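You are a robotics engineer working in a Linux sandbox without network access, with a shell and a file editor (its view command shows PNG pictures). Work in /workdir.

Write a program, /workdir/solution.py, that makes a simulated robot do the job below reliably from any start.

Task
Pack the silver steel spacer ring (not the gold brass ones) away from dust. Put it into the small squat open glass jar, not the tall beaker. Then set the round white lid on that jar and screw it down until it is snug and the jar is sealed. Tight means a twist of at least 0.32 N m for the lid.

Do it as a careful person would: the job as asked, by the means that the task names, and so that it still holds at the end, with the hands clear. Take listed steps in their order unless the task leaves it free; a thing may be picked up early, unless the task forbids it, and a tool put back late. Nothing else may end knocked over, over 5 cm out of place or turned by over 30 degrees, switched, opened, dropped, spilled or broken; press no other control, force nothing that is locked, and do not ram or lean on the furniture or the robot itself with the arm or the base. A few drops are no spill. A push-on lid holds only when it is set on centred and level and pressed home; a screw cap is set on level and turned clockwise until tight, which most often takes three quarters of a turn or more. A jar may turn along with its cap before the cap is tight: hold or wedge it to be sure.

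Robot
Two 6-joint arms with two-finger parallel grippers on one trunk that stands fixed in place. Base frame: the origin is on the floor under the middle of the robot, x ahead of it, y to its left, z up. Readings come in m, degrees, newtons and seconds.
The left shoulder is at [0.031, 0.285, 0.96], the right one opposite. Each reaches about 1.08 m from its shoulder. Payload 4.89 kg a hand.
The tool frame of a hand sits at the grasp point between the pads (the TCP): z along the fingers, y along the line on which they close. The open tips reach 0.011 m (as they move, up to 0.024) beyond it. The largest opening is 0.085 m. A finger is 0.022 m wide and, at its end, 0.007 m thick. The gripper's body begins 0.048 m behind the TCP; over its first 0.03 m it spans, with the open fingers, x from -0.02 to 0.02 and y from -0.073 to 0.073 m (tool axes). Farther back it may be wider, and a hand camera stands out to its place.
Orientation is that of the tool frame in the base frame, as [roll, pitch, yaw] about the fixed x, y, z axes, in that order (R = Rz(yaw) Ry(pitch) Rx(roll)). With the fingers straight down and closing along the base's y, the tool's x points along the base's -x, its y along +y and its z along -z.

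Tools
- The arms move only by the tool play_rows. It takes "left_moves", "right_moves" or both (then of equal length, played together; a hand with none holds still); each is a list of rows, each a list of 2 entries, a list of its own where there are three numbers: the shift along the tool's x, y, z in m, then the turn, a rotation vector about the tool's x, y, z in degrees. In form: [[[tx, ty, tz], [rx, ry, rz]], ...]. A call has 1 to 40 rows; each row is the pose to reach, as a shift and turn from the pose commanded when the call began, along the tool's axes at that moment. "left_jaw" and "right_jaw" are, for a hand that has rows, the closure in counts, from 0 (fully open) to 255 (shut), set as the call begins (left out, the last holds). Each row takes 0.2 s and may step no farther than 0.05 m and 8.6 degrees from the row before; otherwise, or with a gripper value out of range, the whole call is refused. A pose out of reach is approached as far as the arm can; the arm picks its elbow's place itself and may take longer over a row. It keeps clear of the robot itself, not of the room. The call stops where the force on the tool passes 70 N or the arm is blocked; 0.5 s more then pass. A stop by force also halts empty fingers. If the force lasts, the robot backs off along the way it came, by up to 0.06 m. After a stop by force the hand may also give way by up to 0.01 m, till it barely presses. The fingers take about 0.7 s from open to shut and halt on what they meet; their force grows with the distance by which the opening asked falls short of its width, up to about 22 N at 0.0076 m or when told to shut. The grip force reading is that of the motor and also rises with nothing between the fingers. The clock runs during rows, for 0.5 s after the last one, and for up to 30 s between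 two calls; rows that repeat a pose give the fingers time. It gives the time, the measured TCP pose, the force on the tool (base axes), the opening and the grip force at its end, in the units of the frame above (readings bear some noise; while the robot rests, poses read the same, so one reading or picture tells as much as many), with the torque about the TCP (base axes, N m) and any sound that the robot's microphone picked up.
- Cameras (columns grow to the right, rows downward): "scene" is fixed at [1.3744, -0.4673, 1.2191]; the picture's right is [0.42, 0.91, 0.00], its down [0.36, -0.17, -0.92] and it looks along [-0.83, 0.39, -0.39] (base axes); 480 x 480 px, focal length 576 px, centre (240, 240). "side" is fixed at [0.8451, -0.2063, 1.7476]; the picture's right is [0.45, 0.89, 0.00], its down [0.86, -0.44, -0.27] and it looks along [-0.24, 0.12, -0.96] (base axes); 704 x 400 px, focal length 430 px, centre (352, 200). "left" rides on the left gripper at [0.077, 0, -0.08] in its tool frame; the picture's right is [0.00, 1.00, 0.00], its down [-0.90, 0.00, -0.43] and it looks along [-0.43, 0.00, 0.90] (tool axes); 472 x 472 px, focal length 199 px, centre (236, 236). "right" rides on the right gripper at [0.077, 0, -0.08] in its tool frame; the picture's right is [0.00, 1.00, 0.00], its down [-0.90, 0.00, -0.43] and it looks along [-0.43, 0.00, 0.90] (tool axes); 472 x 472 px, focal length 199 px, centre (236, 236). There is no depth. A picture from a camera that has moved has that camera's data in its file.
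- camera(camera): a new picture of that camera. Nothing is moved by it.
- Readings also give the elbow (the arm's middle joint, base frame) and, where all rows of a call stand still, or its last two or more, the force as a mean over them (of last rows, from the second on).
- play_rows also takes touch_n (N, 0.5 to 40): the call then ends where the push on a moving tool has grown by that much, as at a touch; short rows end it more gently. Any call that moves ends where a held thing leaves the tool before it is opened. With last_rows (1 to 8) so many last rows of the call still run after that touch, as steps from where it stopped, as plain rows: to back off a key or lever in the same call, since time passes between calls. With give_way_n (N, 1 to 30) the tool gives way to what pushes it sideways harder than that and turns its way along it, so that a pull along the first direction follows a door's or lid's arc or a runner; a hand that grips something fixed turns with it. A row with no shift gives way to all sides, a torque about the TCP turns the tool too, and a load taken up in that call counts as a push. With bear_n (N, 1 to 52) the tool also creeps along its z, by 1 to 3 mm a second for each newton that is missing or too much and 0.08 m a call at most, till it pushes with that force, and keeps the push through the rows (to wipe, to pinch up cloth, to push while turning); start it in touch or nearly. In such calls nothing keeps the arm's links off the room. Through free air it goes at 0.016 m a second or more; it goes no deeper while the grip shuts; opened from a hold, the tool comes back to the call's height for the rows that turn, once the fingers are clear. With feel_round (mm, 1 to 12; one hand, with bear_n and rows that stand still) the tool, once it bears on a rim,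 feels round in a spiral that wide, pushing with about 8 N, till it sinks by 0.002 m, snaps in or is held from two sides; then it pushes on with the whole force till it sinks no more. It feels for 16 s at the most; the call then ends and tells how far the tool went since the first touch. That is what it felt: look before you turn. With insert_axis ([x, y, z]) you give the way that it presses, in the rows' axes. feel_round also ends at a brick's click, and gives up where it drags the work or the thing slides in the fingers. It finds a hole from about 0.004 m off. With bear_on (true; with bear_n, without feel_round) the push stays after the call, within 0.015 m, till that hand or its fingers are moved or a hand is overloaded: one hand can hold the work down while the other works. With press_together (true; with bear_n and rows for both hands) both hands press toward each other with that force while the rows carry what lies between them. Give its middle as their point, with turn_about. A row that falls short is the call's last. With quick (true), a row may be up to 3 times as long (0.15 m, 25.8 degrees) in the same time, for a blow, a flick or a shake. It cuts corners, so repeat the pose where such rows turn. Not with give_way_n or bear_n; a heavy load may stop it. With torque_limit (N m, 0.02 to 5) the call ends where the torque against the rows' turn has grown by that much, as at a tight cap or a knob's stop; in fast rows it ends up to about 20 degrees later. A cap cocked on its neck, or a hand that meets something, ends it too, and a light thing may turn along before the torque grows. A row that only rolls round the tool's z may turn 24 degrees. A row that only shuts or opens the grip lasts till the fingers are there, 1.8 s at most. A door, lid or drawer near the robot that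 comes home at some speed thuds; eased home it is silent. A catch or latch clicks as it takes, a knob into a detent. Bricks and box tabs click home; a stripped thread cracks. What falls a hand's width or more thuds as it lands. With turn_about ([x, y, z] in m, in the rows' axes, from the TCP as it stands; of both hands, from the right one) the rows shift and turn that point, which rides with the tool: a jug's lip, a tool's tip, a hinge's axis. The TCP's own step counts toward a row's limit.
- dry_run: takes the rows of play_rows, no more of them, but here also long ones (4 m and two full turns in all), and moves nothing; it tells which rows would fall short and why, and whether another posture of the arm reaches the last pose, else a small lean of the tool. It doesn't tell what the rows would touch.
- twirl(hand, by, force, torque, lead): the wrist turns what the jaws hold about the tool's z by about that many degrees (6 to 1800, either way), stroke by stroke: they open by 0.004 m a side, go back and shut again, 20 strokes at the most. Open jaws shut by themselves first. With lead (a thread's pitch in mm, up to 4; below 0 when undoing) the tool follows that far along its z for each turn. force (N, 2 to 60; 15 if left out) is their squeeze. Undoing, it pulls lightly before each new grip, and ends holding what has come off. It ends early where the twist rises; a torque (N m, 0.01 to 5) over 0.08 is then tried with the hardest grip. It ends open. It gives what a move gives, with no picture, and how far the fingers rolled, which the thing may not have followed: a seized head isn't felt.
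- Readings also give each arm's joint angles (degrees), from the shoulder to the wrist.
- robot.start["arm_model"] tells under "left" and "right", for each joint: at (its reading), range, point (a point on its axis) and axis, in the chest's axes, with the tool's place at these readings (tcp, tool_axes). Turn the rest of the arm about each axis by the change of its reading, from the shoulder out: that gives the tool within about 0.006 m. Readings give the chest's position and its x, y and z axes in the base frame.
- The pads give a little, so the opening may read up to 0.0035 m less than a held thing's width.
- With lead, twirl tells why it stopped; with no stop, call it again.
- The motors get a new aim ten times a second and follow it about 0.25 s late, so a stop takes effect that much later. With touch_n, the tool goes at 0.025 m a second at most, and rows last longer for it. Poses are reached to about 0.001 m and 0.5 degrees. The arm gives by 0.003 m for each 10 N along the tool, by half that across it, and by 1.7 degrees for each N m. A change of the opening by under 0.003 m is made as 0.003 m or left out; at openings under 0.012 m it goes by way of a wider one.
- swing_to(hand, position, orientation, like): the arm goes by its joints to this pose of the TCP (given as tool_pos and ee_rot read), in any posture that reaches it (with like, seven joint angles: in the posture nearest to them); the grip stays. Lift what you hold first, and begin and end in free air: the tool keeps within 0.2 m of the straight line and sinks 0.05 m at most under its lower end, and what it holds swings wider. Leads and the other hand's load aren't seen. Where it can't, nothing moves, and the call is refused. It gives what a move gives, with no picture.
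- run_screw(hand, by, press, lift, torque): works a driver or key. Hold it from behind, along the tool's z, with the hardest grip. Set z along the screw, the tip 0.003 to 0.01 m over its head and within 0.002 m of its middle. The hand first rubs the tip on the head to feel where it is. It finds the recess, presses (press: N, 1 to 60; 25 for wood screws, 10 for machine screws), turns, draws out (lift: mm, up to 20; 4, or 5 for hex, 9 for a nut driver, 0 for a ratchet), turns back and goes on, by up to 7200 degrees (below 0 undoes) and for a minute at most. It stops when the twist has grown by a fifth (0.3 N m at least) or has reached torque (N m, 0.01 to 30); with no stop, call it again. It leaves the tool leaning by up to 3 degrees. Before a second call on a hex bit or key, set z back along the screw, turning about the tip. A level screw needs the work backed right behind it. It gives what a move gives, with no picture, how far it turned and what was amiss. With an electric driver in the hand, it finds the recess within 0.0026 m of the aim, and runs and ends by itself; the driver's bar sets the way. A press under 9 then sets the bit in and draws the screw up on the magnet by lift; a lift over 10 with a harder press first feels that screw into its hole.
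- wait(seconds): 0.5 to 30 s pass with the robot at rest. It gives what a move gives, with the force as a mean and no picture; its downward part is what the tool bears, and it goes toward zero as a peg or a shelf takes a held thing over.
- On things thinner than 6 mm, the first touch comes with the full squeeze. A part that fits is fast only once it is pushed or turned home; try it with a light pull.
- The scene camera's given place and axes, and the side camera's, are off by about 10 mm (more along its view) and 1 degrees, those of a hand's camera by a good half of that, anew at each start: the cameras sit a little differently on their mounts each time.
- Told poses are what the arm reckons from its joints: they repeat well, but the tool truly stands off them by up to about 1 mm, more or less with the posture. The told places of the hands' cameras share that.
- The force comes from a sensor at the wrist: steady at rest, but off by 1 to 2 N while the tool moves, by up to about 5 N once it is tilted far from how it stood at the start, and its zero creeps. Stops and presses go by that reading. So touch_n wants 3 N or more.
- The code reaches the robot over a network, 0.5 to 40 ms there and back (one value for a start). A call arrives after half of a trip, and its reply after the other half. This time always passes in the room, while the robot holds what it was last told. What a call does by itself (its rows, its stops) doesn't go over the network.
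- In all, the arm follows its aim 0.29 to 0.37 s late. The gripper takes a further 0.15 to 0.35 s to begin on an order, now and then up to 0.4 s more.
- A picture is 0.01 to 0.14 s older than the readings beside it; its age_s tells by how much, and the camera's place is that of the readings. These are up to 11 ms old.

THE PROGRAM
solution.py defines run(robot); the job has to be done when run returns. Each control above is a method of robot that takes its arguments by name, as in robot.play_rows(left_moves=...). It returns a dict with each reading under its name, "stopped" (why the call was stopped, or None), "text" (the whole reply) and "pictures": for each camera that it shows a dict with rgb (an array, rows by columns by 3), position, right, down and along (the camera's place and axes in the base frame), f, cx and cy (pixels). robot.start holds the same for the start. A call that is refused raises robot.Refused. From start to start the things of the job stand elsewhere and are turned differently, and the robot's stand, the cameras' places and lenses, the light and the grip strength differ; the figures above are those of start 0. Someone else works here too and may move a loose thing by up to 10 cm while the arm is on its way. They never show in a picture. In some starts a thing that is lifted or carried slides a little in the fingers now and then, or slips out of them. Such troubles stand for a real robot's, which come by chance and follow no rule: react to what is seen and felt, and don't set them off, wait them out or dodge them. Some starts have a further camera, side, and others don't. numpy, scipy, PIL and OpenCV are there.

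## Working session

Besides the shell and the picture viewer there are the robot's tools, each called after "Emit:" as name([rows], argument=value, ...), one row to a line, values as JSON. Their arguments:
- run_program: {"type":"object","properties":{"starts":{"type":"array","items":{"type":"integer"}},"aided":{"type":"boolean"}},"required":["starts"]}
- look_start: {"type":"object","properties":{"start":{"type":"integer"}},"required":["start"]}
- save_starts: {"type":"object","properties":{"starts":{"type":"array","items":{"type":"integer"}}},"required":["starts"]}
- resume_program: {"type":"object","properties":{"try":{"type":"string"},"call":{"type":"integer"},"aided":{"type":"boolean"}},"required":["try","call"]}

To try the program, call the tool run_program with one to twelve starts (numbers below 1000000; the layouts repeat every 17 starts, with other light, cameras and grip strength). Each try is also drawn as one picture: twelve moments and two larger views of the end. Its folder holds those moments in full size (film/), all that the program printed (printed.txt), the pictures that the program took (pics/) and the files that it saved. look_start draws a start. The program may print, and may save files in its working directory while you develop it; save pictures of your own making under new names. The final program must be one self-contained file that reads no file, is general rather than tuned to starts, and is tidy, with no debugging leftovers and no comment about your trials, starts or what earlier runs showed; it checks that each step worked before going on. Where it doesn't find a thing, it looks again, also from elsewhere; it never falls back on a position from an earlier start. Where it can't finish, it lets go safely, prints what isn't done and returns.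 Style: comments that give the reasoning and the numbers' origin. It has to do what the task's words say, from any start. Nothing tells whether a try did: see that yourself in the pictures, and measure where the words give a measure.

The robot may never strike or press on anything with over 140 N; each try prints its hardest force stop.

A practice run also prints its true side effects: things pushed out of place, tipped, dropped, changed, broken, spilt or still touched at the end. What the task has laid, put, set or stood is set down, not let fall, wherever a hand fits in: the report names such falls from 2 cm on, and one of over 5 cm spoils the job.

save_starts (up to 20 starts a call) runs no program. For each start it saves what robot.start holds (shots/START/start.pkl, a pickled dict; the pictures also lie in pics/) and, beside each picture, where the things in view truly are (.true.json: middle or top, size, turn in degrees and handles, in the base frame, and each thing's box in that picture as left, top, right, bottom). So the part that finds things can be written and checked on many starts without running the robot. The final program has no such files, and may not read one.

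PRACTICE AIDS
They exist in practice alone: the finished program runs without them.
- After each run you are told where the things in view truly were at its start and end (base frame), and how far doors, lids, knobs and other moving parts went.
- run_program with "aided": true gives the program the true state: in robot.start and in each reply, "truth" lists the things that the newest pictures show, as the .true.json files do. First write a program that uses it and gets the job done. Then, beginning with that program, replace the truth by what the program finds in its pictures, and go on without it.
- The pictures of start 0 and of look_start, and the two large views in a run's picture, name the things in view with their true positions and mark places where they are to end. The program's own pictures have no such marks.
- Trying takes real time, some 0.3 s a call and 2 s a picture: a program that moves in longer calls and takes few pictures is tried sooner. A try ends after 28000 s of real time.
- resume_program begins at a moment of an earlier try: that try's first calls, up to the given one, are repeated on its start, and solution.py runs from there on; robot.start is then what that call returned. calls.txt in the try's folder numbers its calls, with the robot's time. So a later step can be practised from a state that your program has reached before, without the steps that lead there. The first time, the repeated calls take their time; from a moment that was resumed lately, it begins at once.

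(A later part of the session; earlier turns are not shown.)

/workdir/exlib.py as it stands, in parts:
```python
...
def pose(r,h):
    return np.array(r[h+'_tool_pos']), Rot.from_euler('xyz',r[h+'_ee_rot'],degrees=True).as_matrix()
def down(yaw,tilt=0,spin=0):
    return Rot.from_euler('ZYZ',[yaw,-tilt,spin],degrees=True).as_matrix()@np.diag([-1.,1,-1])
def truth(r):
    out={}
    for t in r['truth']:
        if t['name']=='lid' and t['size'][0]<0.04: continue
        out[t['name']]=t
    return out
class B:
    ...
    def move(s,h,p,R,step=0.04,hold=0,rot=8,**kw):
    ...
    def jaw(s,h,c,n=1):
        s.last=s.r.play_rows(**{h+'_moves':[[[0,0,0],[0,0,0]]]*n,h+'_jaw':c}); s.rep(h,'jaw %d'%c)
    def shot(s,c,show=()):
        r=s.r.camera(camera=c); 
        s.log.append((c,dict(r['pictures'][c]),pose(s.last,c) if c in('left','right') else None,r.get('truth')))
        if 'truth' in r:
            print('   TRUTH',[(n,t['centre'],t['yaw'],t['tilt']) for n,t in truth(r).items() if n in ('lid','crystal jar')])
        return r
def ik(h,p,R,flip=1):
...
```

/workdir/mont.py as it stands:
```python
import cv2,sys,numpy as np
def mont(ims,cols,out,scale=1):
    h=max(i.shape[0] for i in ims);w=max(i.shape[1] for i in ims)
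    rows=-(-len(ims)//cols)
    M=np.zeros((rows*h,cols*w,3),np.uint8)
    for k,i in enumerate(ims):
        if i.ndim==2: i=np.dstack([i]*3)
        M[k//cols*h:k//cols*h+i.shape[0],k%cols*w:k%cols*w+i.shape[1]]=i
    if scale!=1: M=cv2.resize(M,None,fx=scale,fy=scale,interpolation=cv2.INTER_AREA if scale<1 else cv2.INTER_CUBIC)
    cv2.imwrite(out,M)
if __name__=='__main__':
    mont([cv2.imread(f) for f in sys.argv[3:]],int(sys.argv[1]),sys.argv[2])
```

Emit:
resume_program(try="003_start0", call=39, aided=true)

```text
start 0: the program ran to its end; ended at 112 s after 39 calls; force stops 0; side effects: crystal jar is still touched; crystal jar/cap is still touched; picture: runs/006_start0/film.png
truly, at the start (base frame, m): steel spacer middle [0.814, -0.4, 0.765], turned 159.0 degrees; crystal jar middle [0.73, 0.132, 0.786], turned -114.0 degrees
truly, at the end (base frame, m): steel spacer middle [0.729, 0.133, 0.77], turned 169.0 degrees; crystal jar middle [0.73, 0.132, 0.787], turned -114.0 degrees; lid middle [0.73, 0.132, 0.81], turned -161.0 degrees; thumbscrew middle [1.008, 0.133, 0.775], turned -90.0 degrees; thumbscrew middle [1.008, 0.087, 0.775], turned -90.0 degrees; screw tray middle [1.02, 0.1, 0.771], turned -90.0 degrees; thumbscrew middle [1.032, 0.11, 0.775], turned -90.0 degrees; thumbscrew middle [1.032, 0.064, 0.775], turned -90.0 degrees; long optical post middle [1.01, -0.02, 0.803], turned -90.0 degrees; short optical post middle [1.01, -0.06, 0.791], turned -90.0 degrees; lab beaker middle [1.035, 0.29, 0.807], turned -90.0 degrees; post rack middle [1.01, -0.08, 0.773], turned -90.0 degrees; freshly glued glass cube middle [1.09, 0.02, 0.775], turned -105.0 degrees; wiping sponge middle [1.11, 0.135, 0.776];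 deionised water bottle middle [1.035, 0.385, 0.854], turned -90.0 degrees; lid middle [1.035, 0.385, 0.943], turned -90.0 degrees
truly, parts that move: lower mirror knob turns from 0 (shut) to 120 (open) degrees: 0 at the start, 0 to 0 on the way, 0 at the end; upper mirror knob turns from 0 (shut) to 120 (open) degrees: 0 at the start, 0 to 0 on the way, 0 at the end
86], -114.0, 0), ('lid', [0.73, 0.132, 0.812], 5.0, 0)]
jaw 90 right t 82.2 p [0.7303, 0.1325, 0.8333] [-179.6, 0.0, -84.7] F [0.3, -0.1, 0.1] T [0.01, 0.05, 0.0] w 0.0548 0.1 []
move [0.7303 0.1325 0.8333] right t 84.9 p [0.7298, 0.1325, 0.8297] [180.0, 0.1, -5.1] F [-0.1, -0.1, -0.2] T [0.01, -0.01, 0.01] w 0.0548 0.1 []
jaw 255 right t 86.9 p [0.7298, 0.1321, 0.8298] [179.8, 0.2, -5.1] F [0.2, -0.7, 2.5] T [-0.01, 0.0, 0.0] w 0.0436 21.5 []
spin 80 right t 92.0 p [0.7304, 0.1325, 0.8288] [179.9, 0.0, -85.2] F [-0.2, -1.3, 4.6] T [0.04, 0.03, 0.04] w 0.0436 21.8 []
 left t 92.0 p [0.7217, 0.1406, 0.7849] [179.5, -69.6, -44.4] F [-0.6, 4.1, 3.4] T [0.16, 0.29, -0.29] w 0.0508 21.7 []
   TRUTH [('crystal jar', [0.73, 0.132, 0.786], -114.0, 0), ('lid', [0.73, 0.132, 0.811], -75.0, 0)]
jaw 90 right t 93.7 p [0.7303, 0.1325, 0.8288] [179.9, 0.0, -85.2] F [0.0, 0.2, 0.3] T [-0.03, 0.01, 0.01] w 0.0548 0.0 []
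move [0.7303 0.1325 0.8288] right t 96.5 p [0.7301, 0.1324, 0.8269] [179.8, 0.1, -4.6] F [0.5, -0.3, 0.0] T [0.04, 0.07, 0.01] w 0.0548 0.0 []
jaw 255 right t 98.6 p [0.7301, 0.132, 0.827] [179.7, 0.1, -4.8] F [0.2, -0.7, 0.3] T [0.0, 0.05, 0.01] w 0.0436 21.7 []
spin 80 right t 104.4 p [0.7305, 0.1323, 0.8261] [179.7, 0.0, -84.9] F [-1.3, -1.5, 7.6] T [-0.06, 0.08, 0.05] w 0.0436 21.8 []
 left t 104.4 p [0.7219, 0.1407, 0.7849] [179.5, -69.6, -44.4] F [1.0, 4.9, 3.2] T [0.13, 0.28, -0.34] w 0.0508 21.7 []
   TRUTH [('crystal jar', [0.73, 0.132, 0.786], -114.0, 0), ('lid', [0.73, 0.132, 0.81], -155.0, 0)]
jaw 90 right t 106.1 p [0.7303, 0.1322, 0.8261] [179.7, 0.0, -84.9] F [0.4, -0.4, -0.1] T [0.05, 0.06, 0.01] w 0.0548 0.0 []
move [0.7303 0.1322 0.8261] right t 108.7 p [0.7302, 0.1323, 0.8221] [180.0, 0.1, -5.0] F [-0.2, -0.1, -0.1] T [0.02, -0.04, 0.0] w 0.0548 0.0 []
jaw 255 right t 110.8 p [0.73, 0.132, 0.8224] [179.8, 0.1, -5.0] F [-0.2, -0.8, -0.1] T [0.0, 0.01, -0.01] w 0.0432 22.2 []
spin 80 right t 112.0 p [0.7299, 0.1318, 0.8223] [179.9, 0.1, -12.0] F [-0.5, -0.5, 0.5] T [0.03, -0.01, -0.17] w 0.0432 21.5 ['stopped in row 3 (right hand): the torque grew by the amount asked; the commanded pose is now the measured one']
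 left t 112.0 p [0.7216, 0.1406, 0.785] [179.9, -69.6, -44.6] F [-0.3, 4.0, 3.7] T [0.14, 0.29, -0.14] w 0.0508 21.9 ['stopped in row 3 (right hand): the torque grew by the amount asked; the commanded pose is now the measured one']
   TRUTH [('crystal jar', [0.73, 0.132, 0.787], -114.0, 0), ('lid', [0.73, 0.132, 0.81], -161.0, 0)]
```

```bash
cd /workdir; cat $(ls -d runs/* | tail -1)/printed.txt | uniq | tail -n +6 | grep -v "^jaw.*right" | cut -c1-250 | head -30
```

```text
want [-11.0012  16.8006   0.     100.638   -5.6217 -38.8262 -26.889 ]
swing left t 61.4 p [0.655, 0.2069, 1.0195] [179.9, -70.2, -45.2] F [-0.7, 3.3, 3.6] T [0.19, 0.29, -0.23] w 0.0852 0.2 []
[-11.1, 16.9, 0.0, 100.6, -5.5, -38.5, -27.0]
move [0.6748 0.1872 0.8094] left t 63.2 p [0.6741, 0.1881, 0.8096] [-180.0, -70.2, -44.8] F [-0.4, 3.6, 3.2] T [0.12, 0.29, -0.28] w 0.0852 0.0 []
   TRUTH [('crystal jar', [0.73, 0.132, 0.786], -114.0, 0), ('lid', [0.821, -0.05, 0.849], 85.0, 0)]
move [0.7214 0.1406 0.7854] left t 65.9 p [0.7216, 0.1402, 0.7849] [179.4, -69.6, -44.3] F [-0.7, 3.4, 3.4] T [0.14, 0.3, -0.22] w 0.0852 0.1 []
   TRUTH [('crystal jar', [0.73, 0.132, 0.786], -114.0, 0), ('lid', [0.821, -0.05, 0.849], 85.0, 0)]
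jaw 255 left t 68.0 p [0.7216, 0.1403, 0.785] [179.4, -69.6, -44.3] F [-1.1, 3.7, 3.7] T [0.14, 0.3, -0.23] w 0.0508 21.4 []
   TRUTH [('crystal jar', [0.73, 0.132, 0.786], -114.0, 0), ('lid', [0.821, -0.05, 0.849], 85.0, 0)]
move [0.73  0.132 0.87 ] right t 69.9 p [0.7288, 0.1312, 0.8704] [-179.9, 0.0, -4.9] F [0.4, 0.1, -0.1] T [-0.02, 0.05, 0.01] w 0.0436 21.2 []
   TRUTH [('crystal jar', [0.73, 0.132, 0.787], -114.0, 0), ('lid', [0.729, 0.131, 0.849], 85.0, 0)]
move [0.73  0.132 0.845] right t 71.6 p [0.73, 0.132, 0.8451] [-179.9, 0.0, -4.9] F [-0.2, 0.1, -0.3] T [-0.01, -0.01, 0.01] w 0.0436 21.6 []
   TRUTH [('crystal jar', [0.73, 0.132, 0.786], -114.0, 0), ('lid', [0.73, 0.132, 0.824], 85.0, 0)]
move [0.73  0.132 0.8  ] right t 73.9 p [0.7295, 0.1319, 0.8341] [-179.9, 0.0, -4.9] F [0.4, -0.1, 0.7] T [-0.01, 0.1, 0.01] w 0.0436 21.8 ["stopped in row 8 (right hand): the force on the tool changed by as much as was asked; the commanded pose now 
   TRUTH [('crystal jar', [0.73, 0.132, 0.787], -114.0, 0), ('lid', [0.73, 0.132, 0.813], 85.0, 0)]
spin 80 right t 80.5 p [0.7304, 0.1324, 0.8331] [-179.5, 0.0, -84.6] F [-1.6, -1.2, 7.3] T [-0.04, 0.1, 0.05] w 0.0436 21.7 []
 left t 80.5 p [0.7218, 0.1406, 0.7849] [179.4, -69.6, -44.3] F [0.5, 4.5, 3.2] T [0.14, 0.34, -0.3] w 0.0508 21.3 []
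   TRUTH [('crystal jar', [0.73, 0.132, 0.786], -114.0, 0), ('lid', [0.73, 0.132, 0.812], 5.0, 0)]
move [0.7303 0.1325 0.8333] right t 84.9 p [0.7298, 0.1325, 0.8297] [180.0, 0.1, -5.1] F [-0.1, -0.1, -0.2] T [0.01, -0.01, 0.01] w 0.0548 0.1 []
spin 80 right t 92.0 p [0.7304, 0.1325, 0.8288] [179.9, 0.0, -85.2] F [-0.2, -1.3, 4.6] T [0.04, 0.03, 0.04] w 0.0436 21.8 []
 left t 92.0 p [0.7217, 0.1406, 0.7849] [179.5, -69.6, -44.4] F [-0.6, 4.1, 3.4] T [0.16, 0.29, -0.29] w 0.0508 21.7 []
   TRUTH [('crystal jar', [0.73, 0.132, 0.786], -114.0, 0), ('lid', [0.73, 0.132, 0.811], -75.0, 0)]
move [0.7303 0.1325 0.8288] right t 96.5 p [0.7301, 0.1324, 0.8269] [179.8, 0.1, -4.6] F [0.5, -0.3, 0.0] T [0.04, 0.07, 0.01] w 0.0548 0.0 []
spin 80 right t 104.4 p [0.7305, 0.1323, 0.8261] [179.7, 0.0, -84.9] F [-1.3, -1.5, 7.6] T [-0.06, 0.08, 0.05] w 0.0436 21.8 []
 left t 104.4 p [0.7219, 0.1407, 0.7849] [179.5, -69.6, -44.4] F [1.0, 4.9, 3.2] T [0.13, 0.28, -0.34] w 0.0508 21.7 []
   TRUTH [('crystal jar', [0.73, 0.132, 0.786], -114.0, 0), ('lid', [0.73, 0.132, 0.81], -155.0, 0)]
move [0.7303 0.1322 0.8261] right t 108.7 p [0.7302, 0.1323, 0.8221] [180.0, 0.1, -5.0] F [-0.2, -0.1, -0.1] T [0.02, -0.04, 0.0] w 0.0548 0.0 []
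spin 80 right t 112.0 p [0.7299, 0.1318, 0.8223] [179.9, 0.1, -12.0] F [-0.5, -0.5, 0.5] T [0.03, -0.01, -0.17] w 0.0432 21.5 ['stopped in row 3 (right hand): the torque grew by the amount asked; the commanded pose is now the measured one']
 left t 112.0 p [0.7216, 0.1406, 0.785] [179.9, -69.6, -44.6] F [-0.3, 4.0, 3.7] T [0.14, 0.29, -0.14] w 0.0508 21.9 ['stopped in row 3 (right hand): the torque grew by the amount asked; the commanded pose is now the measured one']
   TRUTH [('crystal jar', [0.73, 0.132, 0.787], -114.0, 0), ('lid', [0.73, 0.132, 0.81], -161.0, 0)]
```

```bash
cd /workdir; sed -n 55,64p runs/006_start0/calls.txt | tr '\n' ';'; cat exlib.py > solution.py; cat >> solution.py <<'EOF'
def run(robot):
    b=B(robot); h='right'; y0=135
    def small(deg,dz,n=1,**kw):
        b.last=L=robot.play_rows(right_moves=[[[0,0,dz*k/n],[0,0,deg*k/n]] for k in range(1,n+1)]+[[[0,0,dz],[0,0,deg]]],**kw)
        print(L['right_ee_rot'][2],L['right_tool_pos'][2],L['right_ft_force'][2],'Tz',L['right_ft_torque'][2],L['left_ft_torque'][2],L['stopped'] and L['stopped'][:60],[l for l in L['text'].split('\n') if 'sound' in l or 'heard' in l])
    small(0,0.0015)
    for k in range(5):
        if k<3:
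            small(80,0.004*80/360,10,torque_limit=0.12)
        else:
            for i in range(16):
                small(5,0.004*5/360)
                if b.last['right_ft_torque'][2]>0.9: break
        b.shot('scene')
        if k==3: break
        b.jaw(h,90); p,R=pose(b.last,h); b.move(h,p,down(y0+40),hold=1); b.jaw(h,255)
EOF
```

```text
55 71.6 s play_rows;56 71.6 s camera;57 71.6 s camera;58 71.7 s camera;59 73.9 s play_rows;60 73.9 s camera;61 73.9 s camera;62 80.5 s play_rows;63 80.6 s camera;64 82.2 s play_rows;
```

Emit:
resume_program(try="006_start0", call=59, aided=true)

```text
start 0: the program ran to its end; ended at 121 s after 33 calls; force stops 0; side effects: crystal jar is still touched; crystal jar/cap is still touched; picture: runs/007_start0/film.png
truly, at the start (base frame, m): steel spacer middle [0.814, -0.4, 0.765], turned 159.0 degrees; crystal jar middle [0.73, 0.132, 0.786], turned -114.0 degrees
truly, at the end (base frame, m): steel spacer middle [0.729, 0.133, 0.77], turned 121.0 degrees; crystal jar middle [0.73, 0.132, 0.787], turned -162.0 degrees; lid middle [0.73, 0.132, 0.81], turned 127.0 degrees; thumbscrew middle [1.008, 0.133, 0.775], turned -90.0 degrees; thumbscrew middle [1.008, 0.087, 0.775], turned -90.0 degrees; screw tray middle [1.02, 0.1, 0.771], turned -90.0 degrees; thumbscrew middle [1.032, 0.11, 0.775], turned -90.0 degrees; thumbscrew middle [1.032, 0.064, 0.775], turned -90.0 degrees; long optical post middle [1.01, -0.02, 0.803], turned -90.0 degrees; short optical post middle [1.01, -0.06, 0.791], turned -90.0 degrees; lab beaker middle [1.035, 0.29, 0.807], turned -90.0 degrees; post rack middle [1.01, -0.08, 0.773], turned -90.0 degrees; freshly glued glass cube middle [1.09, 0.02, 0.775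], turned -105.0 degrees; wiping sponge middle [1.11, 0.135, 0.776]; deionised water bottle middle [1.035, 0.385, 0.854], turned -90.0 degrees; lid middle [1.035, 0.385, 0.943], turned -90.0 degrees
truly, parts that move: lower mirror knob turns from 0 (shut) to 120 (open) degrees: 0 at the start, 0 to 0 on the way, 0 at the end; upper mirror knob turns from 0 (shut) to 120 (open) degrees: 0 at the start, 0 to 0 on the way, 0 at the end
-4.9 0.834 2.3 Tz 0.01 -0.27 None []
-84.8 0.833 4.4 Tz 0.04 -0.31 None []
   TRUTH [('crystal jar', [0.73, 0.132, 0.787], -114.0, 0), ('lid', [0.73, 0.132, 0.812], 5.0, 0)]
jaw 90 right t 79.4 p [0.7299, 0.1324, 0.8331] [-179.6, 0.0, -84.8] F [0.1, 0.3, -0.1] T [-0.05, 0.0, 0.0] w 0.0548 0.0 []
move [0.7299 0.1324 0.8331] right t 82.3 p [0.7301, 0.1323, 0.8314] [-180.0, 0.1, -4.8] F [0.1, 0.0, -0.1] T [-0.01, 0.02, -0.01] w 0.0548 0.0 []
jaw 255 right t 84.3 p [0.7301, 0.132, 0.8315] [179.9, 0.1, -4.9] F [0.1, -0.6, -0.1] T [0.01, 0.05, -0.01] w 0.0436 21.9 []
-85.0 0.8309 -0.2 Tz 0.04 -0.26 None []
   TRUTH [('crystal jar', [0.73, 0.132, 0.787], -114.0, 0), ('lid', [0.73, 0.132, 0.811], -75.0, 0)]
jaw 90 right t 89.6 p [0.7304, 0.1319, 0.8309] [-180.0, 0.0, -85.0] F [-0.1, -0.1, 0.1] T [0.02, -0.03, -0.01] w 0.0548 0.0 []
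move [0.7304 0.1319 0.8309] right t 92.7 p [0.7303, 0.1323, 0.8308] [179.7, 0.2, -4.8] F [-0.2, -0.2, 0.1] T [0.03, -0.02, 0.0] w 0.0548 0.0 []
jaw 255 right t 94.5 p [0.7304, 0.1318, 0.8311] [179.6, 0.2, -4.9] F [-0.4, -0.9, 0.6] T [0.0, -0.01, -0.02] w 0.0436 21.8 []
-84.9 0.83 0.4 Tz 0.03 -0.3 None []
   TRUTH [('crystal jar', [0.73, 0.132, 0.787], -114.0, 0), ('lid', [0.73, 0.132, 0.81], -155.0, 0)]
jaw 90 right t 99.5 p [0.7301, 0.1316, 0.83] [179.7, 0.1, -84.9] F [0.2, -0.1, 0.2] T [0.0, 0.03, 0.0] w 0.0548 0.1 []
move [0.7301 0.1316 0.83  ] right t 102.3 p [0.7303, 0.1318, 0.8296] [179.7, 0.2, -5.0] F [0.4, 0.0, 0.2] T [0.0, 0.06, -0.01] w 0.0548 0.1 []
jaw 255 right t 104.3 p [0.7303, 0.1317, 0.8298] [179.7, 0.1, -5.1] F [0.5, -0.3, -0.3] T [-0.01, 0.04, 0.0] w 0.0436 21.3 []
-9.9 0.8297 0.3 Tz 0.1 -0.4 None []
-14.9 0.8297 -0.1 Tz 0.22 -0.48 None []
-19.3 0.8296 -0.2 Tz 0.32 -0.58 None []
-24.3 0.8296 0.2 Tz 0.34 -0.56 None []
-29.3 0.8296 2.6 Tz 0.44 -0.72 None []
-34.1 0.8295 2.5 Tz 0.53 -0.76 None []
-39.2 0.8293 2.2 Tz 0.59 -0.84 None []
-43.7 0.8293 2.9 Tz 0.71 -0.92 None []
-48.7 0.8295 3.1 Tz 0.82 -1.1 None []
-53.8 0.8295 3.2 Tz 0.78 -1.05 None []
-59.5 0.8297 3.1 Tz 0.37 -0.66 None []
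-64.5 0.8297 2.7 Tz 0.39 -0.69 None []
-69.6 0.8296 2.8 Tz 0.27 -0.56 None []
-73.9 0.8295 2.7 Tz 0.69 -0.98 None []
-78.7 0.8295 3.3 Tz 0.82 -1.08 None []
-83.9 0.8297 3.0 Tz 0.77 -1.05 None []
   TRUTH [('crystal jar', [0.73, 0.132, 0.787], -162.0, 0), ('lid', [0.73, 0.132, 0.81], 127.0, 0)]
```

```bash
cd /workdir; cat $(ls -d runs/* | tail -1)/printed.txt | grep -v "^jaw.*right" | cut -c1-150 | head -12; python3 mont.py 3 v/m.png $(ls runs/006_start0/pics/*.png | grep -v 000_ | sed -n '1p;3p;5p;6p;7p;10p')
```

```text
-4.9 0.834 2.3 Tz 0.01 -0.27 None []
-84.8 0.833 4.4 Tz 0.04 -0.31 None []
   TRUTH [('crystal jar', [0.73, 0.132, 0.787], -114.0, 0), ('lid', [0.73, 0.132, 0.812], 5.0, 0)]
move [0.7299 0.1324 0.8331] right t 82.3 p [0.7301, 0.1323, 0.8314] [-180.0, 0.1, -4.8] F [0.1, 0.0, -0.1] T [-0.01, 0.02, -0.01] w 0.0548 0.0 []
-85.0 0.8309 -0.2 Tz 0.04 -0.26 None []
   TRUTH [('crystal jar', [0.73, 0.132, 0.787], -114.0, 0), ('lid', [0.73, 0.132, 0.811], -75.0, 0)]
move [0.7304 0.1319 0.8309] right t 92.7 p [0.7303, 0.1323, 0.8308] [179.7, 0.2, -4.8] F [-0.2, -0.2, 0.1] T [0.03, -0.02, 0.0] w 0.0548 0.0 []
-84.9 0.83 0.4 Tz 0.03 -0.3 None []
   TRUTH [('crystal jar', [0.73, 0.132, 0.787], -114.0, 0), ('lid', [0.73, 0.132, 0.81], -155.0, 0)]
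move [0.7301 0.1316 0.83  ] right t 102.3 p [0.7303, 0.1318, 0.8296] [179.7, 0.2, -5.0] F [0.4, 0.0, 0.2] T [0.0, 0.06, -0.01] w 0.0548 0.1 []
-9.9 0.8297 0.3 Tz 0.1 -0.4 None []
-14.9 0.8297 -0.1 Tz 0.22 -0.48 None []
```

View /workdir/v/m.png

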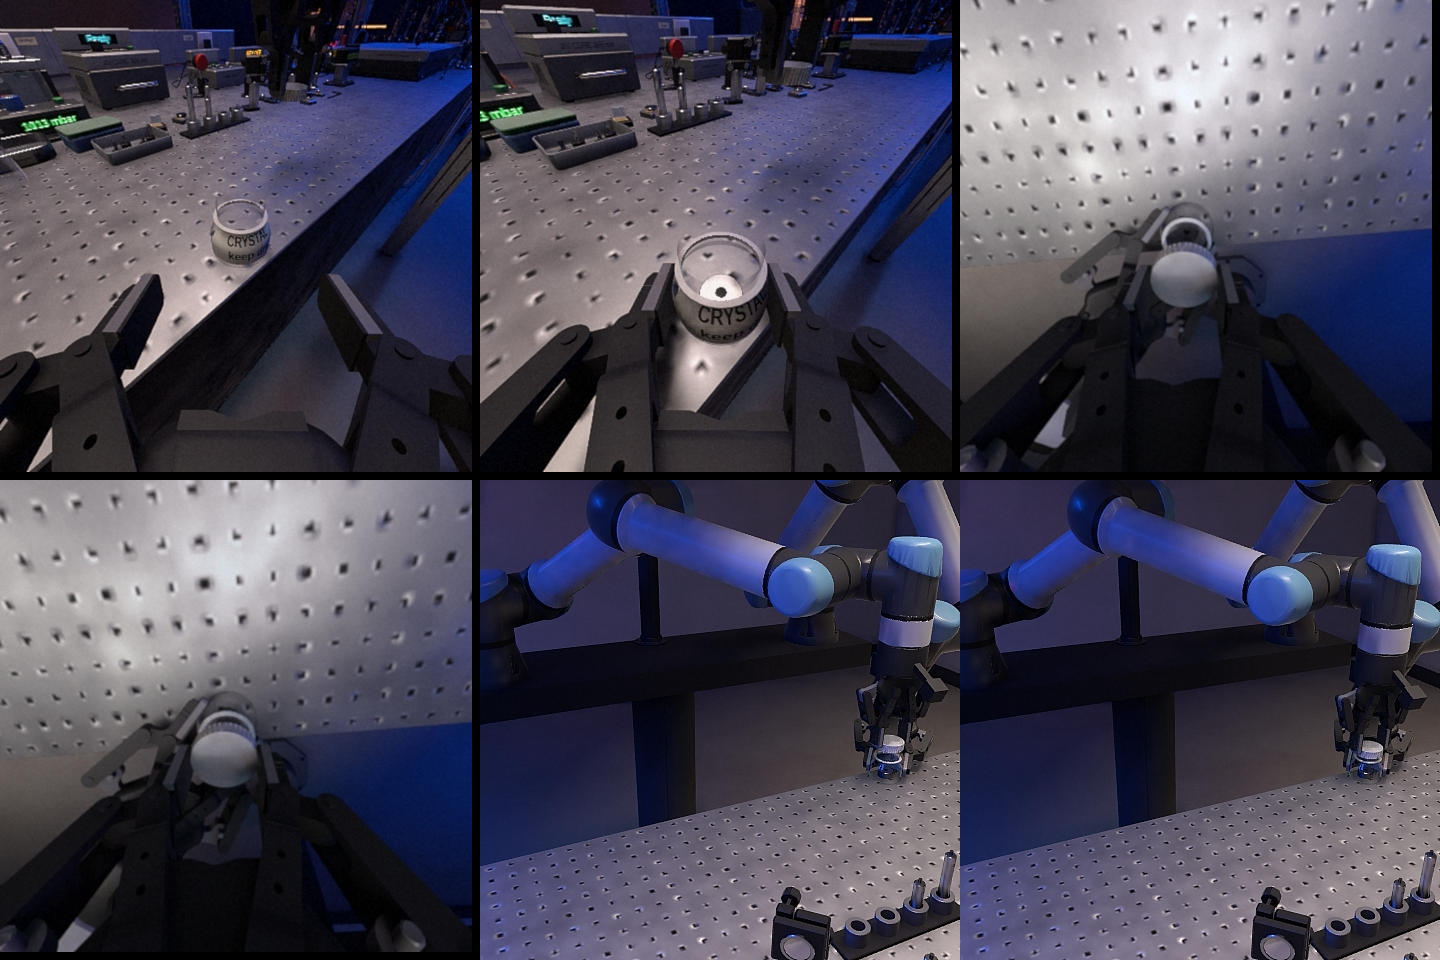

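```bash
cd /workdir; cat exlib.py > solution.py; cat >> solution.py <<'EOF'
def ori(h,p,tilt,spin):
    s=1 if h=='right' else -1
    az=np.degrees(np.arctan2(p[1]+0.42*s,p[0]-0.06))
    return down(az,tilt,spin)
def go(b,targets):
    d={}
    for h,(p,R) in targets.items():
        p0,R0=pose(b.last,h); d[h]=(R0.T@(np.array(p)-p0),Rot.from_matrix(R0.T@R).as_rotvec(degrees=True))
    n=int(max(max(np.ceil(np.linalg.norm(a)/0.045),np.ceil(np.linalg.norm(w)/8.4),1) for a,w in d.values()))
    b.last=b.r.play_rows(**{h+'_moves':[[list(a*min(k,n)/n),list(w*min(k,n)/n)] for k in range(1,n+3)] for h,(a,w) in d.items()})
    if b.last['stopped']: print(b.last['stopped'][:100])
def snap(b,h,tag):
    r=b.r.camera(camera=h)
    b.log.append(dict(r['pictures'][h],hand=h,tag=tag,pose=pose(b.last,h),width=b.last[h+'_width']))
    for n,t in truth(r).items():
        if n in('lid','steel spacer','crystal jar'): b.T[n]=t['centre']
def run(robot):
    b=B(robot); b.T={n:t['centre'] for n,t in truth(robot.start).items() if n in('lid','steel spacer','crystal jar')}
    for h in('left','right'): b.log.append(dict(robot.start['pictures'][h],hand=h,tag='start',pose=pose(b.last,h),width=0.085))
    ys=[0.07,0.21,0.35,0.5]
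    for i,(x,tilt) in enumerate([(0.42,0),(0.57,0),(0.71,5),(0.85,20)]):
        for k in (range(4) if i%2==0 else range(3,-1,-1)):
            spin=[-60,-20,20,60][k]*(1 if i<2 else 1)+(-15 if i%2 else 15)
            pl=[x,ys[k],1.07]; pr=[x,-ys[3-k],1.07]
            go(b,{'left':(pl,ori('left',pl,tilt,spin)),'right':(pr,ori('right',pr,tilt,spin))})
            snap(b,'left','survey'); snap(b,'right','survey')
    park={'left':([0.5,0.4,1.1],down(0)),'right':([0.5,-0.4,1.1],down(0))}
    go(b,park); T0=dict(b.T)
    for n,c in T0.items():
        h='left' if c[1]>0 else 'right'
        for k,(spin,z) in enumerate([(-60,0.94),(0,0.93),(60,0.92)]):
            for tilt in range(0,50,5):
                R=ori(h,c,tilt,spin); p=np.array(c)-R[:,2]*(z-c[2])/-R[2,2]
                q=ik(h,p,R)
                if q is not None and q[3]>20: break
            if k==0:
                p0,R0=pose(b.last,h); go(b,{h:([p[0]-0.05,p[1],1.05],R)})
            go(b,{h:(p,R)}); snap(b,h,n); b.log[-1]['truth']=dict(b.T)
        go(b,{h:([p[0]-0.05,p[1],1.05],R)}); go(b,{h:park[h]})
    pickle.dump((b.log,T0,b.T),open('log.pkl','wb'))
EOF
```

```text
(no output)
```

Emit:
run_program(starts=[0,1,5,6,8,11], aided=true)

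```text
start 0: the program ran to its end; ended at 87 s after 76 calls; force stops 0; side effects: none; picture: runs/008_start0/film.png
truly, at the start (base frame, m): steel spacer middle [0.814, -0.4, 0.765], turned 159.0 degrees; crystal jar middle [0.73, 0.132, 0.786], turned -114.0 degrees
truly, at the end (base frame, m): steel spacer middle [0.814, -0.4, 0.765], turned 159.0 degrees; crystal jar middle [0.73, 0.132, 0.786], turned -114.0 degrees
truly, parts that move: beam shutter slides from 0 (shut) to 25 (open) mm: 0 at the start, 0 to 0 on the way, 0 at the end; waveplate lever turns from 0 (shut) to 46 (open) degrees: -0 at the start, -0 to -0 on the way, -0 at the end; upper mirror knob turns from 0 (shut) to 120 (open) degrees: 0 at the start, 0 to 0 on the way, 0 at the end; lower mirror knob turns from 0 (shut) to 120 (open) degrees: 0 at the start, 0 to 0 on the way, 0 at the end; filter wheel turns from 0 (shut) to 270 (open) degrees: 0 at the start, 0 to 0 on the way, 0 at the end

start 1: the program ran to its end; ended at 89 s after 76 calls; force stops 0; side effects: none; picture: runs/008_start1/film.png
truly, at the start (base frame, m): steel spacer middle [0.81, 0.083, 0.765], turned 175.0 degrees; crystal jar middle [0.895, 0.172, 0.786], turned -150.0 degrees; upper mirror knob middle [1.067, -0.182, 0.862], turned to 0.0 degrees (shut 0.0, open 120.0); lid middle [0.95, -0.02, 0.766], turned -90.0 degrees
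truly, at the end (base frame, m): steel spacer middle [0.81, 0.083, 0.765], turned 175.0 degrees; crystal jar middle [0.895, 0.172, 0.786], turned -150.0 degrees
truly, parts that move: upper mirror knob turns from 0 (shut) to 120 (open) degrees: 0 at the start, 0 to 0 on the way, 0 at the end; lower mirror knob turns from 0 (shut) to 120 (open) degrees: 0 at the start, 0 to 0 on the way, 0 at the end; waveplate lever turns from 0 (shut) to 46 (open) degrees: -0 at the start, -0 to -0 on the way, -0 at the end; beam shutter slides from 0 (shut) to 25 (open) mm: 0 at the start, 0 to 0 on the way, 0 at the end; filter wheel turns from 0 (shut) to 270 (open) degrees: 0 at the start, 0 to 0 on the way, 0 at the end

start 5: the program ran to its end; ended at 87 s after 76 calls; force stops 0; side effects: none; picture: runs/008_start5/film.png
truly, at the start (base frame, m): steel spacer middle [0.588, -0.1, 0.765], turned -19.0 degrees; crystal jar middle [0.246, 0.15, 0.786], turned 131.0 degrees; lid middle [0.535, 0.585, 0.943], turned -90.0 degrees; upper mirror knob middle [0.517, -0.032, 0.862], turned to 0.0 degrees (shut 0.0, open 120.0); lower mirror knob middle [0.541, -0.008, 0.828], turned to 0.0 degrees (shut 0.0, open 120.0); lab beaker middle [0.535, 0.49, 0.807], turned -90.0 degrees; waveplate lever middle [0.564, -0.229, 0.854], turned to -0.0 degrees (shut 0.0, open 46.0); deionised water bottle middle [0.535, 0.585, 0.854], turned -90.0 degrees; thumbscrew middle [0.508, 0.333, 0.775], turned -90.0 degrees; medium optical post middle [0.6, 0.07, 0.79], turned -90.0 degrees; sensor dust cap middle [0.771, -0.051, 0.845], turned -90.0 degrees; thumbscrew middle [0.532, 0.31, 0.775], turned -90.0 degrees; acrylic cleaner dish middle [0.621, 0.463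, 0.772], turned -90.0 degrees; wiping sponge middle [0.61, 0.335, 0.776]; screw tray middle [0.52, 0.3, 0.771], turned -90.0 degrees; thumbscrew middle [0.508, 0.287, 0.775], turned -90.0 degrees
truly, at the end (base frame, m): steel spacer middle [0.588, -0.1, 0.765], turned -19.0 degrees; crystal jar middle [0.246, 0.15, 0.786], turned 131.0 degrees; lid middle [0.535, 0.585, 0.943], turned -90.0 degrees; beam shutter middle [0.56, -0.492, 0.865], slid to 0.0 (shut 0.0, open 0.025); filter wheel middle [0.584, -0.418, 0.845], turned to 0.0 degrees (shut 0.0, open 270.0); waveplate lever middle [0.564, -0.229, 0.854], turned to -0.0 degrees (shut 0.0, open 46.0); lab beaker middle [0.535, 0.49, 0.807], turned -90.0 degrees; deionised water bottle middle [0.535, 0.585, 0.854], turned -90.0 degrees; thumbscrew middle [0.508, 0.333, 0.775], turned -90.0 degrees; hex key middle [0.485, -0.34, 0.762], turned -90.0 degrees; thumbscrew middle [0.532, 0.31, 0.775], turned -90.0 degrees; beam block on its post middle [0.72, -0.41, 0.825], turned 0.0 degrees; wiping sponge middle [0.61, 0.335, 0.776]; thumbscrew middle [0.508, 0.287, 0.775], turned -90.0 degrees; screw tray middle [0.52, 0.3, 0.771], turned -90.0 degrees; red filter on its post middle [0.72, -0.485, 0.822], turned 0.0 degrees
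truly, parts that move: upper mirror knob turns from 0 (shut) to 120 (open) degrees: 0 at the start, 0 to 0 on the way, 0 at the end; lower mirror knob turns from 0 (shut) to 120 (open) degrees: 0 at the start, 0 to 0 on the way, 0 at the end; waveplate lever turns from 0 (shut) to 46 (open) degrees: -0 at the start, -0 to -0 on the way, -0 at the end; beam shutter slides from 0 (shut) to 25 (open) mm: 0 at the start, 0 to 0 on the way, 0 at the end; filter wheel turns from 0 (shut) to 270 (open) degrees: 0 at the start, 0 to 0 on the way, 0 at the end; vent valve knob turns from 0 (shut) to 90 (open) degrees: 0 at the start, 0 to 0 on the way, 0 at the end; pump line valve knob turns from 0 (shut) to 90 (open) degrees: 0 at the start, 0 to 0 on the way, 0 at the end; pump button slides from 0 (shut) to 4 (open) mm: -0 at the start, -0 to -0 on the way, -0 at the end

start 6: the program ran to its end; ended at 89 s after 76 calls; force stops 0; side effects: none; picture: runs/008_start6/film.png
truly, at the start (base frame, m): steel spacer middle [0.969, -0.378, 0.765], turned 160.0 degrees; crystal jar middle [0.807, 0.077, 0.786], turned -142.0 degrees
truly, at the end (base frame, m): steel spacer middle [0.969, -0.378, 0.765], turned 160.0 degrees; crystal jar middle [0.807, 0.077, 0.786], turned -142.0 degrees
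truly, parts that move: upper mirror knob turns from 0 (shut) to 120 (open) degrees: 0 at the start, 0 to 0 on the way, 0 at the end; lower mirror knob turns from 0 (shut) to 120 (open) degrees: 0 at the start, 0 to 0 on the way, 0 at the end; waveplate lever turns from 0 (shut) to 46 (open) degrees: -0 at the start, -0 to -0 on the way, -0 at the end; filter wheel turns from 0 (shut) to 270 (open) degrees: 0 at the start, 0 to 0 on the way, 0 at the end; beam shutter slides from 0 (shut) to 25 (open) mm: 0 at the start, 0 to 0 on the way, 0 at the end

start 8: the program ran to its end; ended at 88 s after 76 calls; force stops 0; side effects: none; picture: runs/008_start8/film.png
truly, at the start (base frame, m): steel spacer middle [0.961, 0.631, 0.765], turned -15.0 degrees; crystal jar middle [0.594, 0.59, 0.786], turned 158.0 degrees
truly, at the end (base frame, m): steel spacer middle [0.961, 0.631, 0.765], turned -15.0 degrees; crystal jar middle [0.594, 0.59, 0.786], turned 158.0 degrees
truly, parts that move: upper mirror knob turns from 0 (shut) to 120 (open) degrees: 0 at the start, 0 to 0 on the way, 0 at the end; lower mirror knob turns from 0 (shut) to 120 (open) degrees: 0 at the start, 0 to 0 on the way, 0 at the end; waveplate lever turns from 0 (shut) to 46 (open) degrees: -0 at the start, -0 to -0 on the way, -0 at the end; filter wheel turns from 0 (shut) to 270 (open) degrees: 0 at the start, 0 to 0 on the way, 0 at the end

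start 11: the program ran to its end; ended at 89 s after 76 calls; force stops 0; side effects: none; picture: runs/008_start11/film.png
truly, at the start (base frame, m): steel spacer middle [0.908, -0.154, 0.765], turned 51.0 degrees; crystal jar middle [0.983, 0.333, 0.786], turned -131.0 degrees
truly, at the end (base frame, m): steel spacer middle [0.908, -0.154, 0.765], turned 51.0 degrees; crystal jar middle [0.983, 0.333, 0.786], turned -131.0 degrees
truly, parts that move: upper mirror knob turns from 0 (shut) to 120 (open) degrees: 0 at the start, 0 to 0 on the way, 0 at the end; lower mirror knob turns from 0 (shut) to 120 (open) degrees: 0 at the start, 0 to 0 on the way, 0 at the end; waveplate lever turns from 0 (shut) to 46 (open) degrees: -0 at the start, -0 to -0 on the way, -0 at the end; filter wheel turns from 0 (shut) to 270 (open) degrees: 0 at the start, 0 to 0 on the way, 0 at the end; beam shutter slides from 0 (shut) to 25 (open) mm: 0 at the start, 0 to 0 on the way, 0 at the end; pump line valve knob turns from 0 (shut) to 90 (open) degrees: 0 at the start, 0 to 0 on the way, 0 at the end
```

```bash
ls /workdir/runs
```

```text
002_start0
003_start0
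004_start0
005_start0
006_start0
007_start0
008_start0
008_start1
008_start11
008_start5
008_start6
008_start8
```

```bash
cd /workdir; cat > vis.py <<'EOF'
import numpy as np, cv2, pickle, time, glob
from scipy.spatial.transform import Rotation as Rot
from scipy.optimize import least_squares
from mont import mont
np.set_printoptions(precision=4,suppress=True,linewidth=200)

class Grid:
    def __init__(s,x0,x1,y0,y1,cell):
        s.x0,s.y0,s.cell=x0,y0,cell
        s.shape=(int(round((x1-x0)/cell))+1,int(round((y1-y0)/cell))+1)
    def xy(s,i,j): return np.stack([s.x0+s.cell*np.asarray(i),s.y0+s.cell*np.asarray(j)],-1)
    def ij(s,p): 
        p=np.asarray(p); return np.rint((p[...,0]-s.x0)/s.cell).astype(int),np.rint((p[...,1]-s.y0)/s.cell).astype(int)
def around(c,r,cell): return Grid(c[0]-r,c[0]+r,c[1]-r,c[1]+r,cell)

class View:
    def __init__(s,pic,hand,mounts):
        s.hand=hand; s.mounts=mounts; s.rgb=pic['rgb']
        s.told_c=np.array(pic['position']); s.told_R=np.column_stack([pic['right'],pic['down'],pic['along']])
        s.K=np.array([[pic['f'],0,pic['cx']-.5],[0,pic['f'],pic['cy']-.5],[0,0,1]])
        s.log=np.log(s.rgb.astype(np.float32).mean(2)+12)
        m=np.zeros(s.log.shape,np.uint8); m[3:260,3:-3]=1
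        cv2.fillPoly(m,[np.array([[180,255],[292,255],[305,330],[320,392],[152,392],[167,330]])],1)
        s.mask=m
    def pose(s,m=None):
        m=s.mounts[s.hand] if m is None else m
        return s.told_c+s.told_R@m[:3], s.told_R@Rot.from_rotvec(m[3:6]).as_matrix()
    def project(s,P):
        c,R=s.pose(); q=(np.asarray(P)-c)@R@s.K.T
        return q[...,:2]/np.maximum(q[...,2:],1e-6)
    def H(s,z):
        c,R=s.pose()
        return s.K@R.T@np.array([[1,0,-c[0]],[0,1,-c[1]],[0,0,z-c[2]]])
    def ground(s,uv,z):
        q=np.c_[uv,np.ones(len(uv))]@np.linalg.inv(s.H(z)).T; return q[:,:2]/q[:,2:]
    def warp(s,img,g,z,interp=cv2.INTER_LINEAR):
        H=s.H(z)@np.array([[0,g.cell,g.x0],[g.cell,0,g.y0],[0,0,1]])
        return cv2.warpPerspective(img,H,g.shape[::-1],flags=interp|cv2.WARP_INVERSE_MAP,borderMode=cv2.BORDER_REPLICATE)
    def seen(s,g,z,slant=55):
        c,R=s.pose(); x=g.x0+g.cell*np.arange(g.shape[0])-c[0]; y=g.y0+g.cell*np.arange(g.shape[1])-c[1]
        near=x[:,None]**2+y[None]**2<((c[2]-z)*np.tan(np.radians(slant)))**2
        return (s.warp(s.mask,g,z,cv2.INTER_NEAREST)>0)&near

def band(img,a,b): return cv2.GaussianBlur(img,(0,0),a)-cv2.GaussianBlur(img,(0,0),b)

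def ties(views,z,g,reach):
    tex=[band(v.warp(v.log,g,z),0.8,3) for v in views]
    half=14; k=2*(half+reach)+1
    ok=np.array([cv2.erode(v.seen(g,z,48).astype(np.uint8),np.ones((k,k)),borderValue=0) for v in views])
    cs=np.array([v.pose()[0] for v in views]); out=[]
    for i in range(half+reach,g.shape[0],26):
        for j in range(half+reach,g.shape[1],26):
            ids=np.flatnonzero(ok[:,i,j])
            if len(ids)<2: continue
            P=np.r_[g.xy(i,j),z]; ids=ids[np.argsort(np.linalg.norm(cs[ids]-P,axis=1))]
            a=ids[0]; T=tex[a][i-half:i+half+1,j-half:j+half+1]
            for b in ids[1:9]:
                r=cv2.matchTemplate(tex[b][i-half-reach:i+half+reach+1,j-half-reach:j+half+reach+1],T,cv2.TM_CCOEFF_NORMED)
                u,w=np.unravel_index(r.argmax(),r.shape)
                if r[u,w]<0.7 or not(0<u<2*reach and 0<w<2*reach): continue
                du=.5*(r[u-1,w]-r[u+1,w])/(r[u-1,w]-2*r[u,w]+r[u+1,w]); dw=.5*(r[u,w-1]-r[u,w+1])/(r[u,w-1]-2*r[u,w]+r[u,w+1])
                Q=np.r_[g.xy(i+u-reach+du,j+w-reach+dw),z]
                out.append([a,b,*views[a].project(P),*views[b].project(Q)])
    return np.array(out)

def calibrate(views,mounts,z,g,extra=False):
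    C=np.array([v.told_c for v in views]); R=np.array([v.told_R for v in views]); side=np.array([v.hand=='right' for v in views]).astype(int)
    Ki=np.linalg.inv(views[0].K)
    x=np.r_[mounts['left'],mounts['right'],z]
    if extra: x=np.r_[x,0,0]
    for reach,scale in((6,0.003),(4,0.001),(3,0.0005)):
        t=ties(views,x[12],g,reach); a,b=t[:,0].astype(int),t[:,1].astype(int)
        ra=np.c_[t[:,2:4],np.ones(len(t))]@Ki.T; rb=np.c_[t[:,4:6],np.ones(len(t))]@Ki.T
        def res(x):
            m=x[:12].reshape(2,6)[side]; c=C+np.einsum('nij,nj->ni',R,m[:,:3]); Q=R@Rot.from_rotvec(m[:,3:]).as_matrix()
            def hit(i,r):
                if extra:
                    r=r.copy(); r[:,:2]*=(1+x[13]+x[14]*(r[:,:2]**2).sum(1))[:,None]
                d=np.einsum('nij,nj->ni',Q[i],r); return c[i,:2]+d[:,:2]*((x[12]-c[i,2])/d[:,2])[:,None]
            return np.r_[(hit(a,ra)-hit(b,rb)).ravel()/scale,x[:12]/np.tile([.006]*3+[.01]*3,2)]
        x=least_squares(res,x,loss='cauchy',x_scale=0.005).x
        mounts['left'],mounts['right']=x[:6],x[6:12]
        print(len(t),'med',np.median(abs(res(x)))*scale*1000,np.round(x*1000,1))
    return x[12]
def load(path):
    log,T0,T=pickle.load(open(path+'/log.pkl','rb'))
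    mounts={'left':np.zeros(6),'right':np.zeros(6)}
    views=[]
    for e in log:
        v=View(e,e['hand'],mounts); v.tag=e['tag']; v.e=e; views.append(v)
    return views,mounts,T0,T
if __name__=='__main__':
    ims=[]
    for s in(0,1,5,6,8,11):
        views,mounts,T0,T=load(f'runs/008_start{s}'); sv=[v for v in views if v.tag in('survey',)]
        t=time.time(); g=Grid(0.1,1.25,-0.9,1.0,0.002)
        z=calibrate(sv,mounts,0.76,g); print(s,time.time()-t)
        pickle.dump((mounts,z),open(f'runs/008_start{s}/cal.pkl','wb'))
        if s in(0,5): calibrate(sv,dict(mounts),z,g,True)
        g=Grid(0.1,1.25,-1.0,1.1,0.003); acc=0;n=0
        for v in sv:
            m=v.seen(g,z); acc=acc+v.warp(v.rgb,g,z).astype(float)*m[...,None]; n=n+m
        im=(acc/np.maximum(n,1)[...,None]).astype(np.uint8)[::-1,::-1,::-1].copy(); ims.append(im)
    mont(ims,2,'v/m.png')
EOF
python3 vis.py
```

```text
583 med 0.3887618627573807 [ -0.2   3.2   6.2   1.1 -12.9  -2.    7.3   0.  -10.9   5.3   4.3   7.4 761. ]
761 med 0.26661399757405 [ -0.6   3.4   6.1   1.3 -12.5  -1.8   7.7  -0.1 -11.3   4.8   4.1   7.1 761.5]
776 med 0.28267229021927687 [ -0.7   3.4   6.1   1.4 -12.5  -1.7   7.8  -0.  -11.3   4.9   4.    7.1 761.6]
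0 2.2594149112701416
701 med 0.2581483345007185 [ -0.6   3.3   4.8   1.5 -12.6  -1.8   7.8  -0.1 -12.7   4.7   3.8   7.2 761.4  -3.8  -0.8]
766 med 0.2607975578045041 [ -0.6   3.3   5.2   1.  -12.5  -1.9   7.8  -0.3 -12.3   4.3   3.9   7.1 761.5  -2.5  -0.1]
776 med 0.2758486200705734 [ -0.7   3.2   5.4   1.  -12.5  -1.7   7.8  -0.3 -12.1   4.4   4.    7.1 761.5  -2.2   0. ]
610 med 0.3834053849719188 [  1.2   9.8  -0.4   8.   -8.5   3.    2.4   0.8   6.2   9.7   5.6   9.  759.7]
716 med 0.30019272285626564 [  1.1   9.9  -0.3   8.2  -8.4   3.3   2.3   0.5   6.2   9.2   5.9   9.3 759.6]
738 med 0.2619186141422647 [  1.1  10.   -0.9   8.1  -8.4   3.    2.2   0.4   5.5   8.7   6.2   9.2 760.7]
1 2.107914686203003
633 med 0.36341979734766383 [ -5.1   1.5   6.3   8.9  -2.2   4.8   3.6  -1.7  12.5  -8.6   2.7   7.1 759.1]
769 med 0.2964329487266104 [ -5.3   1.2   6.7   8.6  -2.    5.1   3.5  -3.1  13.  -10.9   3.2   7.2 758.3]
774 med 0.2747298091630851 [ -5.3   1.2   6.7   8.7  -2.    5.2   3.6  -3.1  13.1 -10.8   3.    7.1 758.2]
5 2.0710484981536865
740 med 0.3192538769886677 [ -5.    1.1   7.5   8.   -2.7   4.7   3.2  -2.4  13.7 -10.    3.8   7.5 759.    2.5   1. ]
764 med 0.3014034291203213 [ -5.3   1.2   7.4   8.7  -2.    5.1   3.5  -3.1  13.7 -10.9   3.3   7.3 758.4   2.    0.4]
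771 med 0.2732738632601206 [ -5.3   1.4   7.4   9.1  -2.    5.2   3.6  -2.9  13.8 -10.4   3.    7.1 758.5   2.2   0.1]
690 med 0.29593045771389437 [  0.2   1.7  -6.2  -2.7  -6.2  -4.8  -3.6  -0.3   0.5  -4.9   0.2   2.5 764. ]
707 med 0.2545826660775852 [  0.2   1.6  -6.2  -3.   -6.1  -4.7  -3.4  -0.2   0.6  -4.5   0.    2.4 764. ]
726 med 0.26124486807863057 [  0.1   1.4  -5.9  -3.2  -6.1  -4.6  -3.3  -0.5   0.8  -4.8  -0.2   2.2 763.6]
6 2.0412051677703857
244 med 0.33574689753479436 [  7.   -3.2   3.2   7.1  -1.4   1.1  -2.3  -0.9   2.1   6.8  -2.3   5.8 758.8]
303 med 0.29700283771930125 [  7.   -4.    3.7   6.4  -1.6   1.6  -4.9  -1.2   3.   13.7   0.1  -3.8 757.9]
311 med 0.2779063440516705 [  6.9  -3.9   3.4   6.4  -1.6   1.8  -3.3   0.3   4.4  17.3  -5.4  -3.2 758.4]
8 1.9866538047790527
590 med 0.294214998695419 [ -3.9  -2.7   3.5   7.2  -7.3  -0.   -0.8  -3.    1.    5.5   0.7  15.1 761.5]
697 med 0.21779109977777822 [ -4.   -2.9   3.5   6.6  -7.    0.   -0.8  -3.1   1.1   5.9   1.1  15.1 761.6]
729 med 0.21552386814288615 [ -4.   -3.1   3.5   6.1  -6.8  -0.1  -0.7  -3.3   1.1   5.6   1.3  14.9 761.6]
11 2.0882554054260254
```

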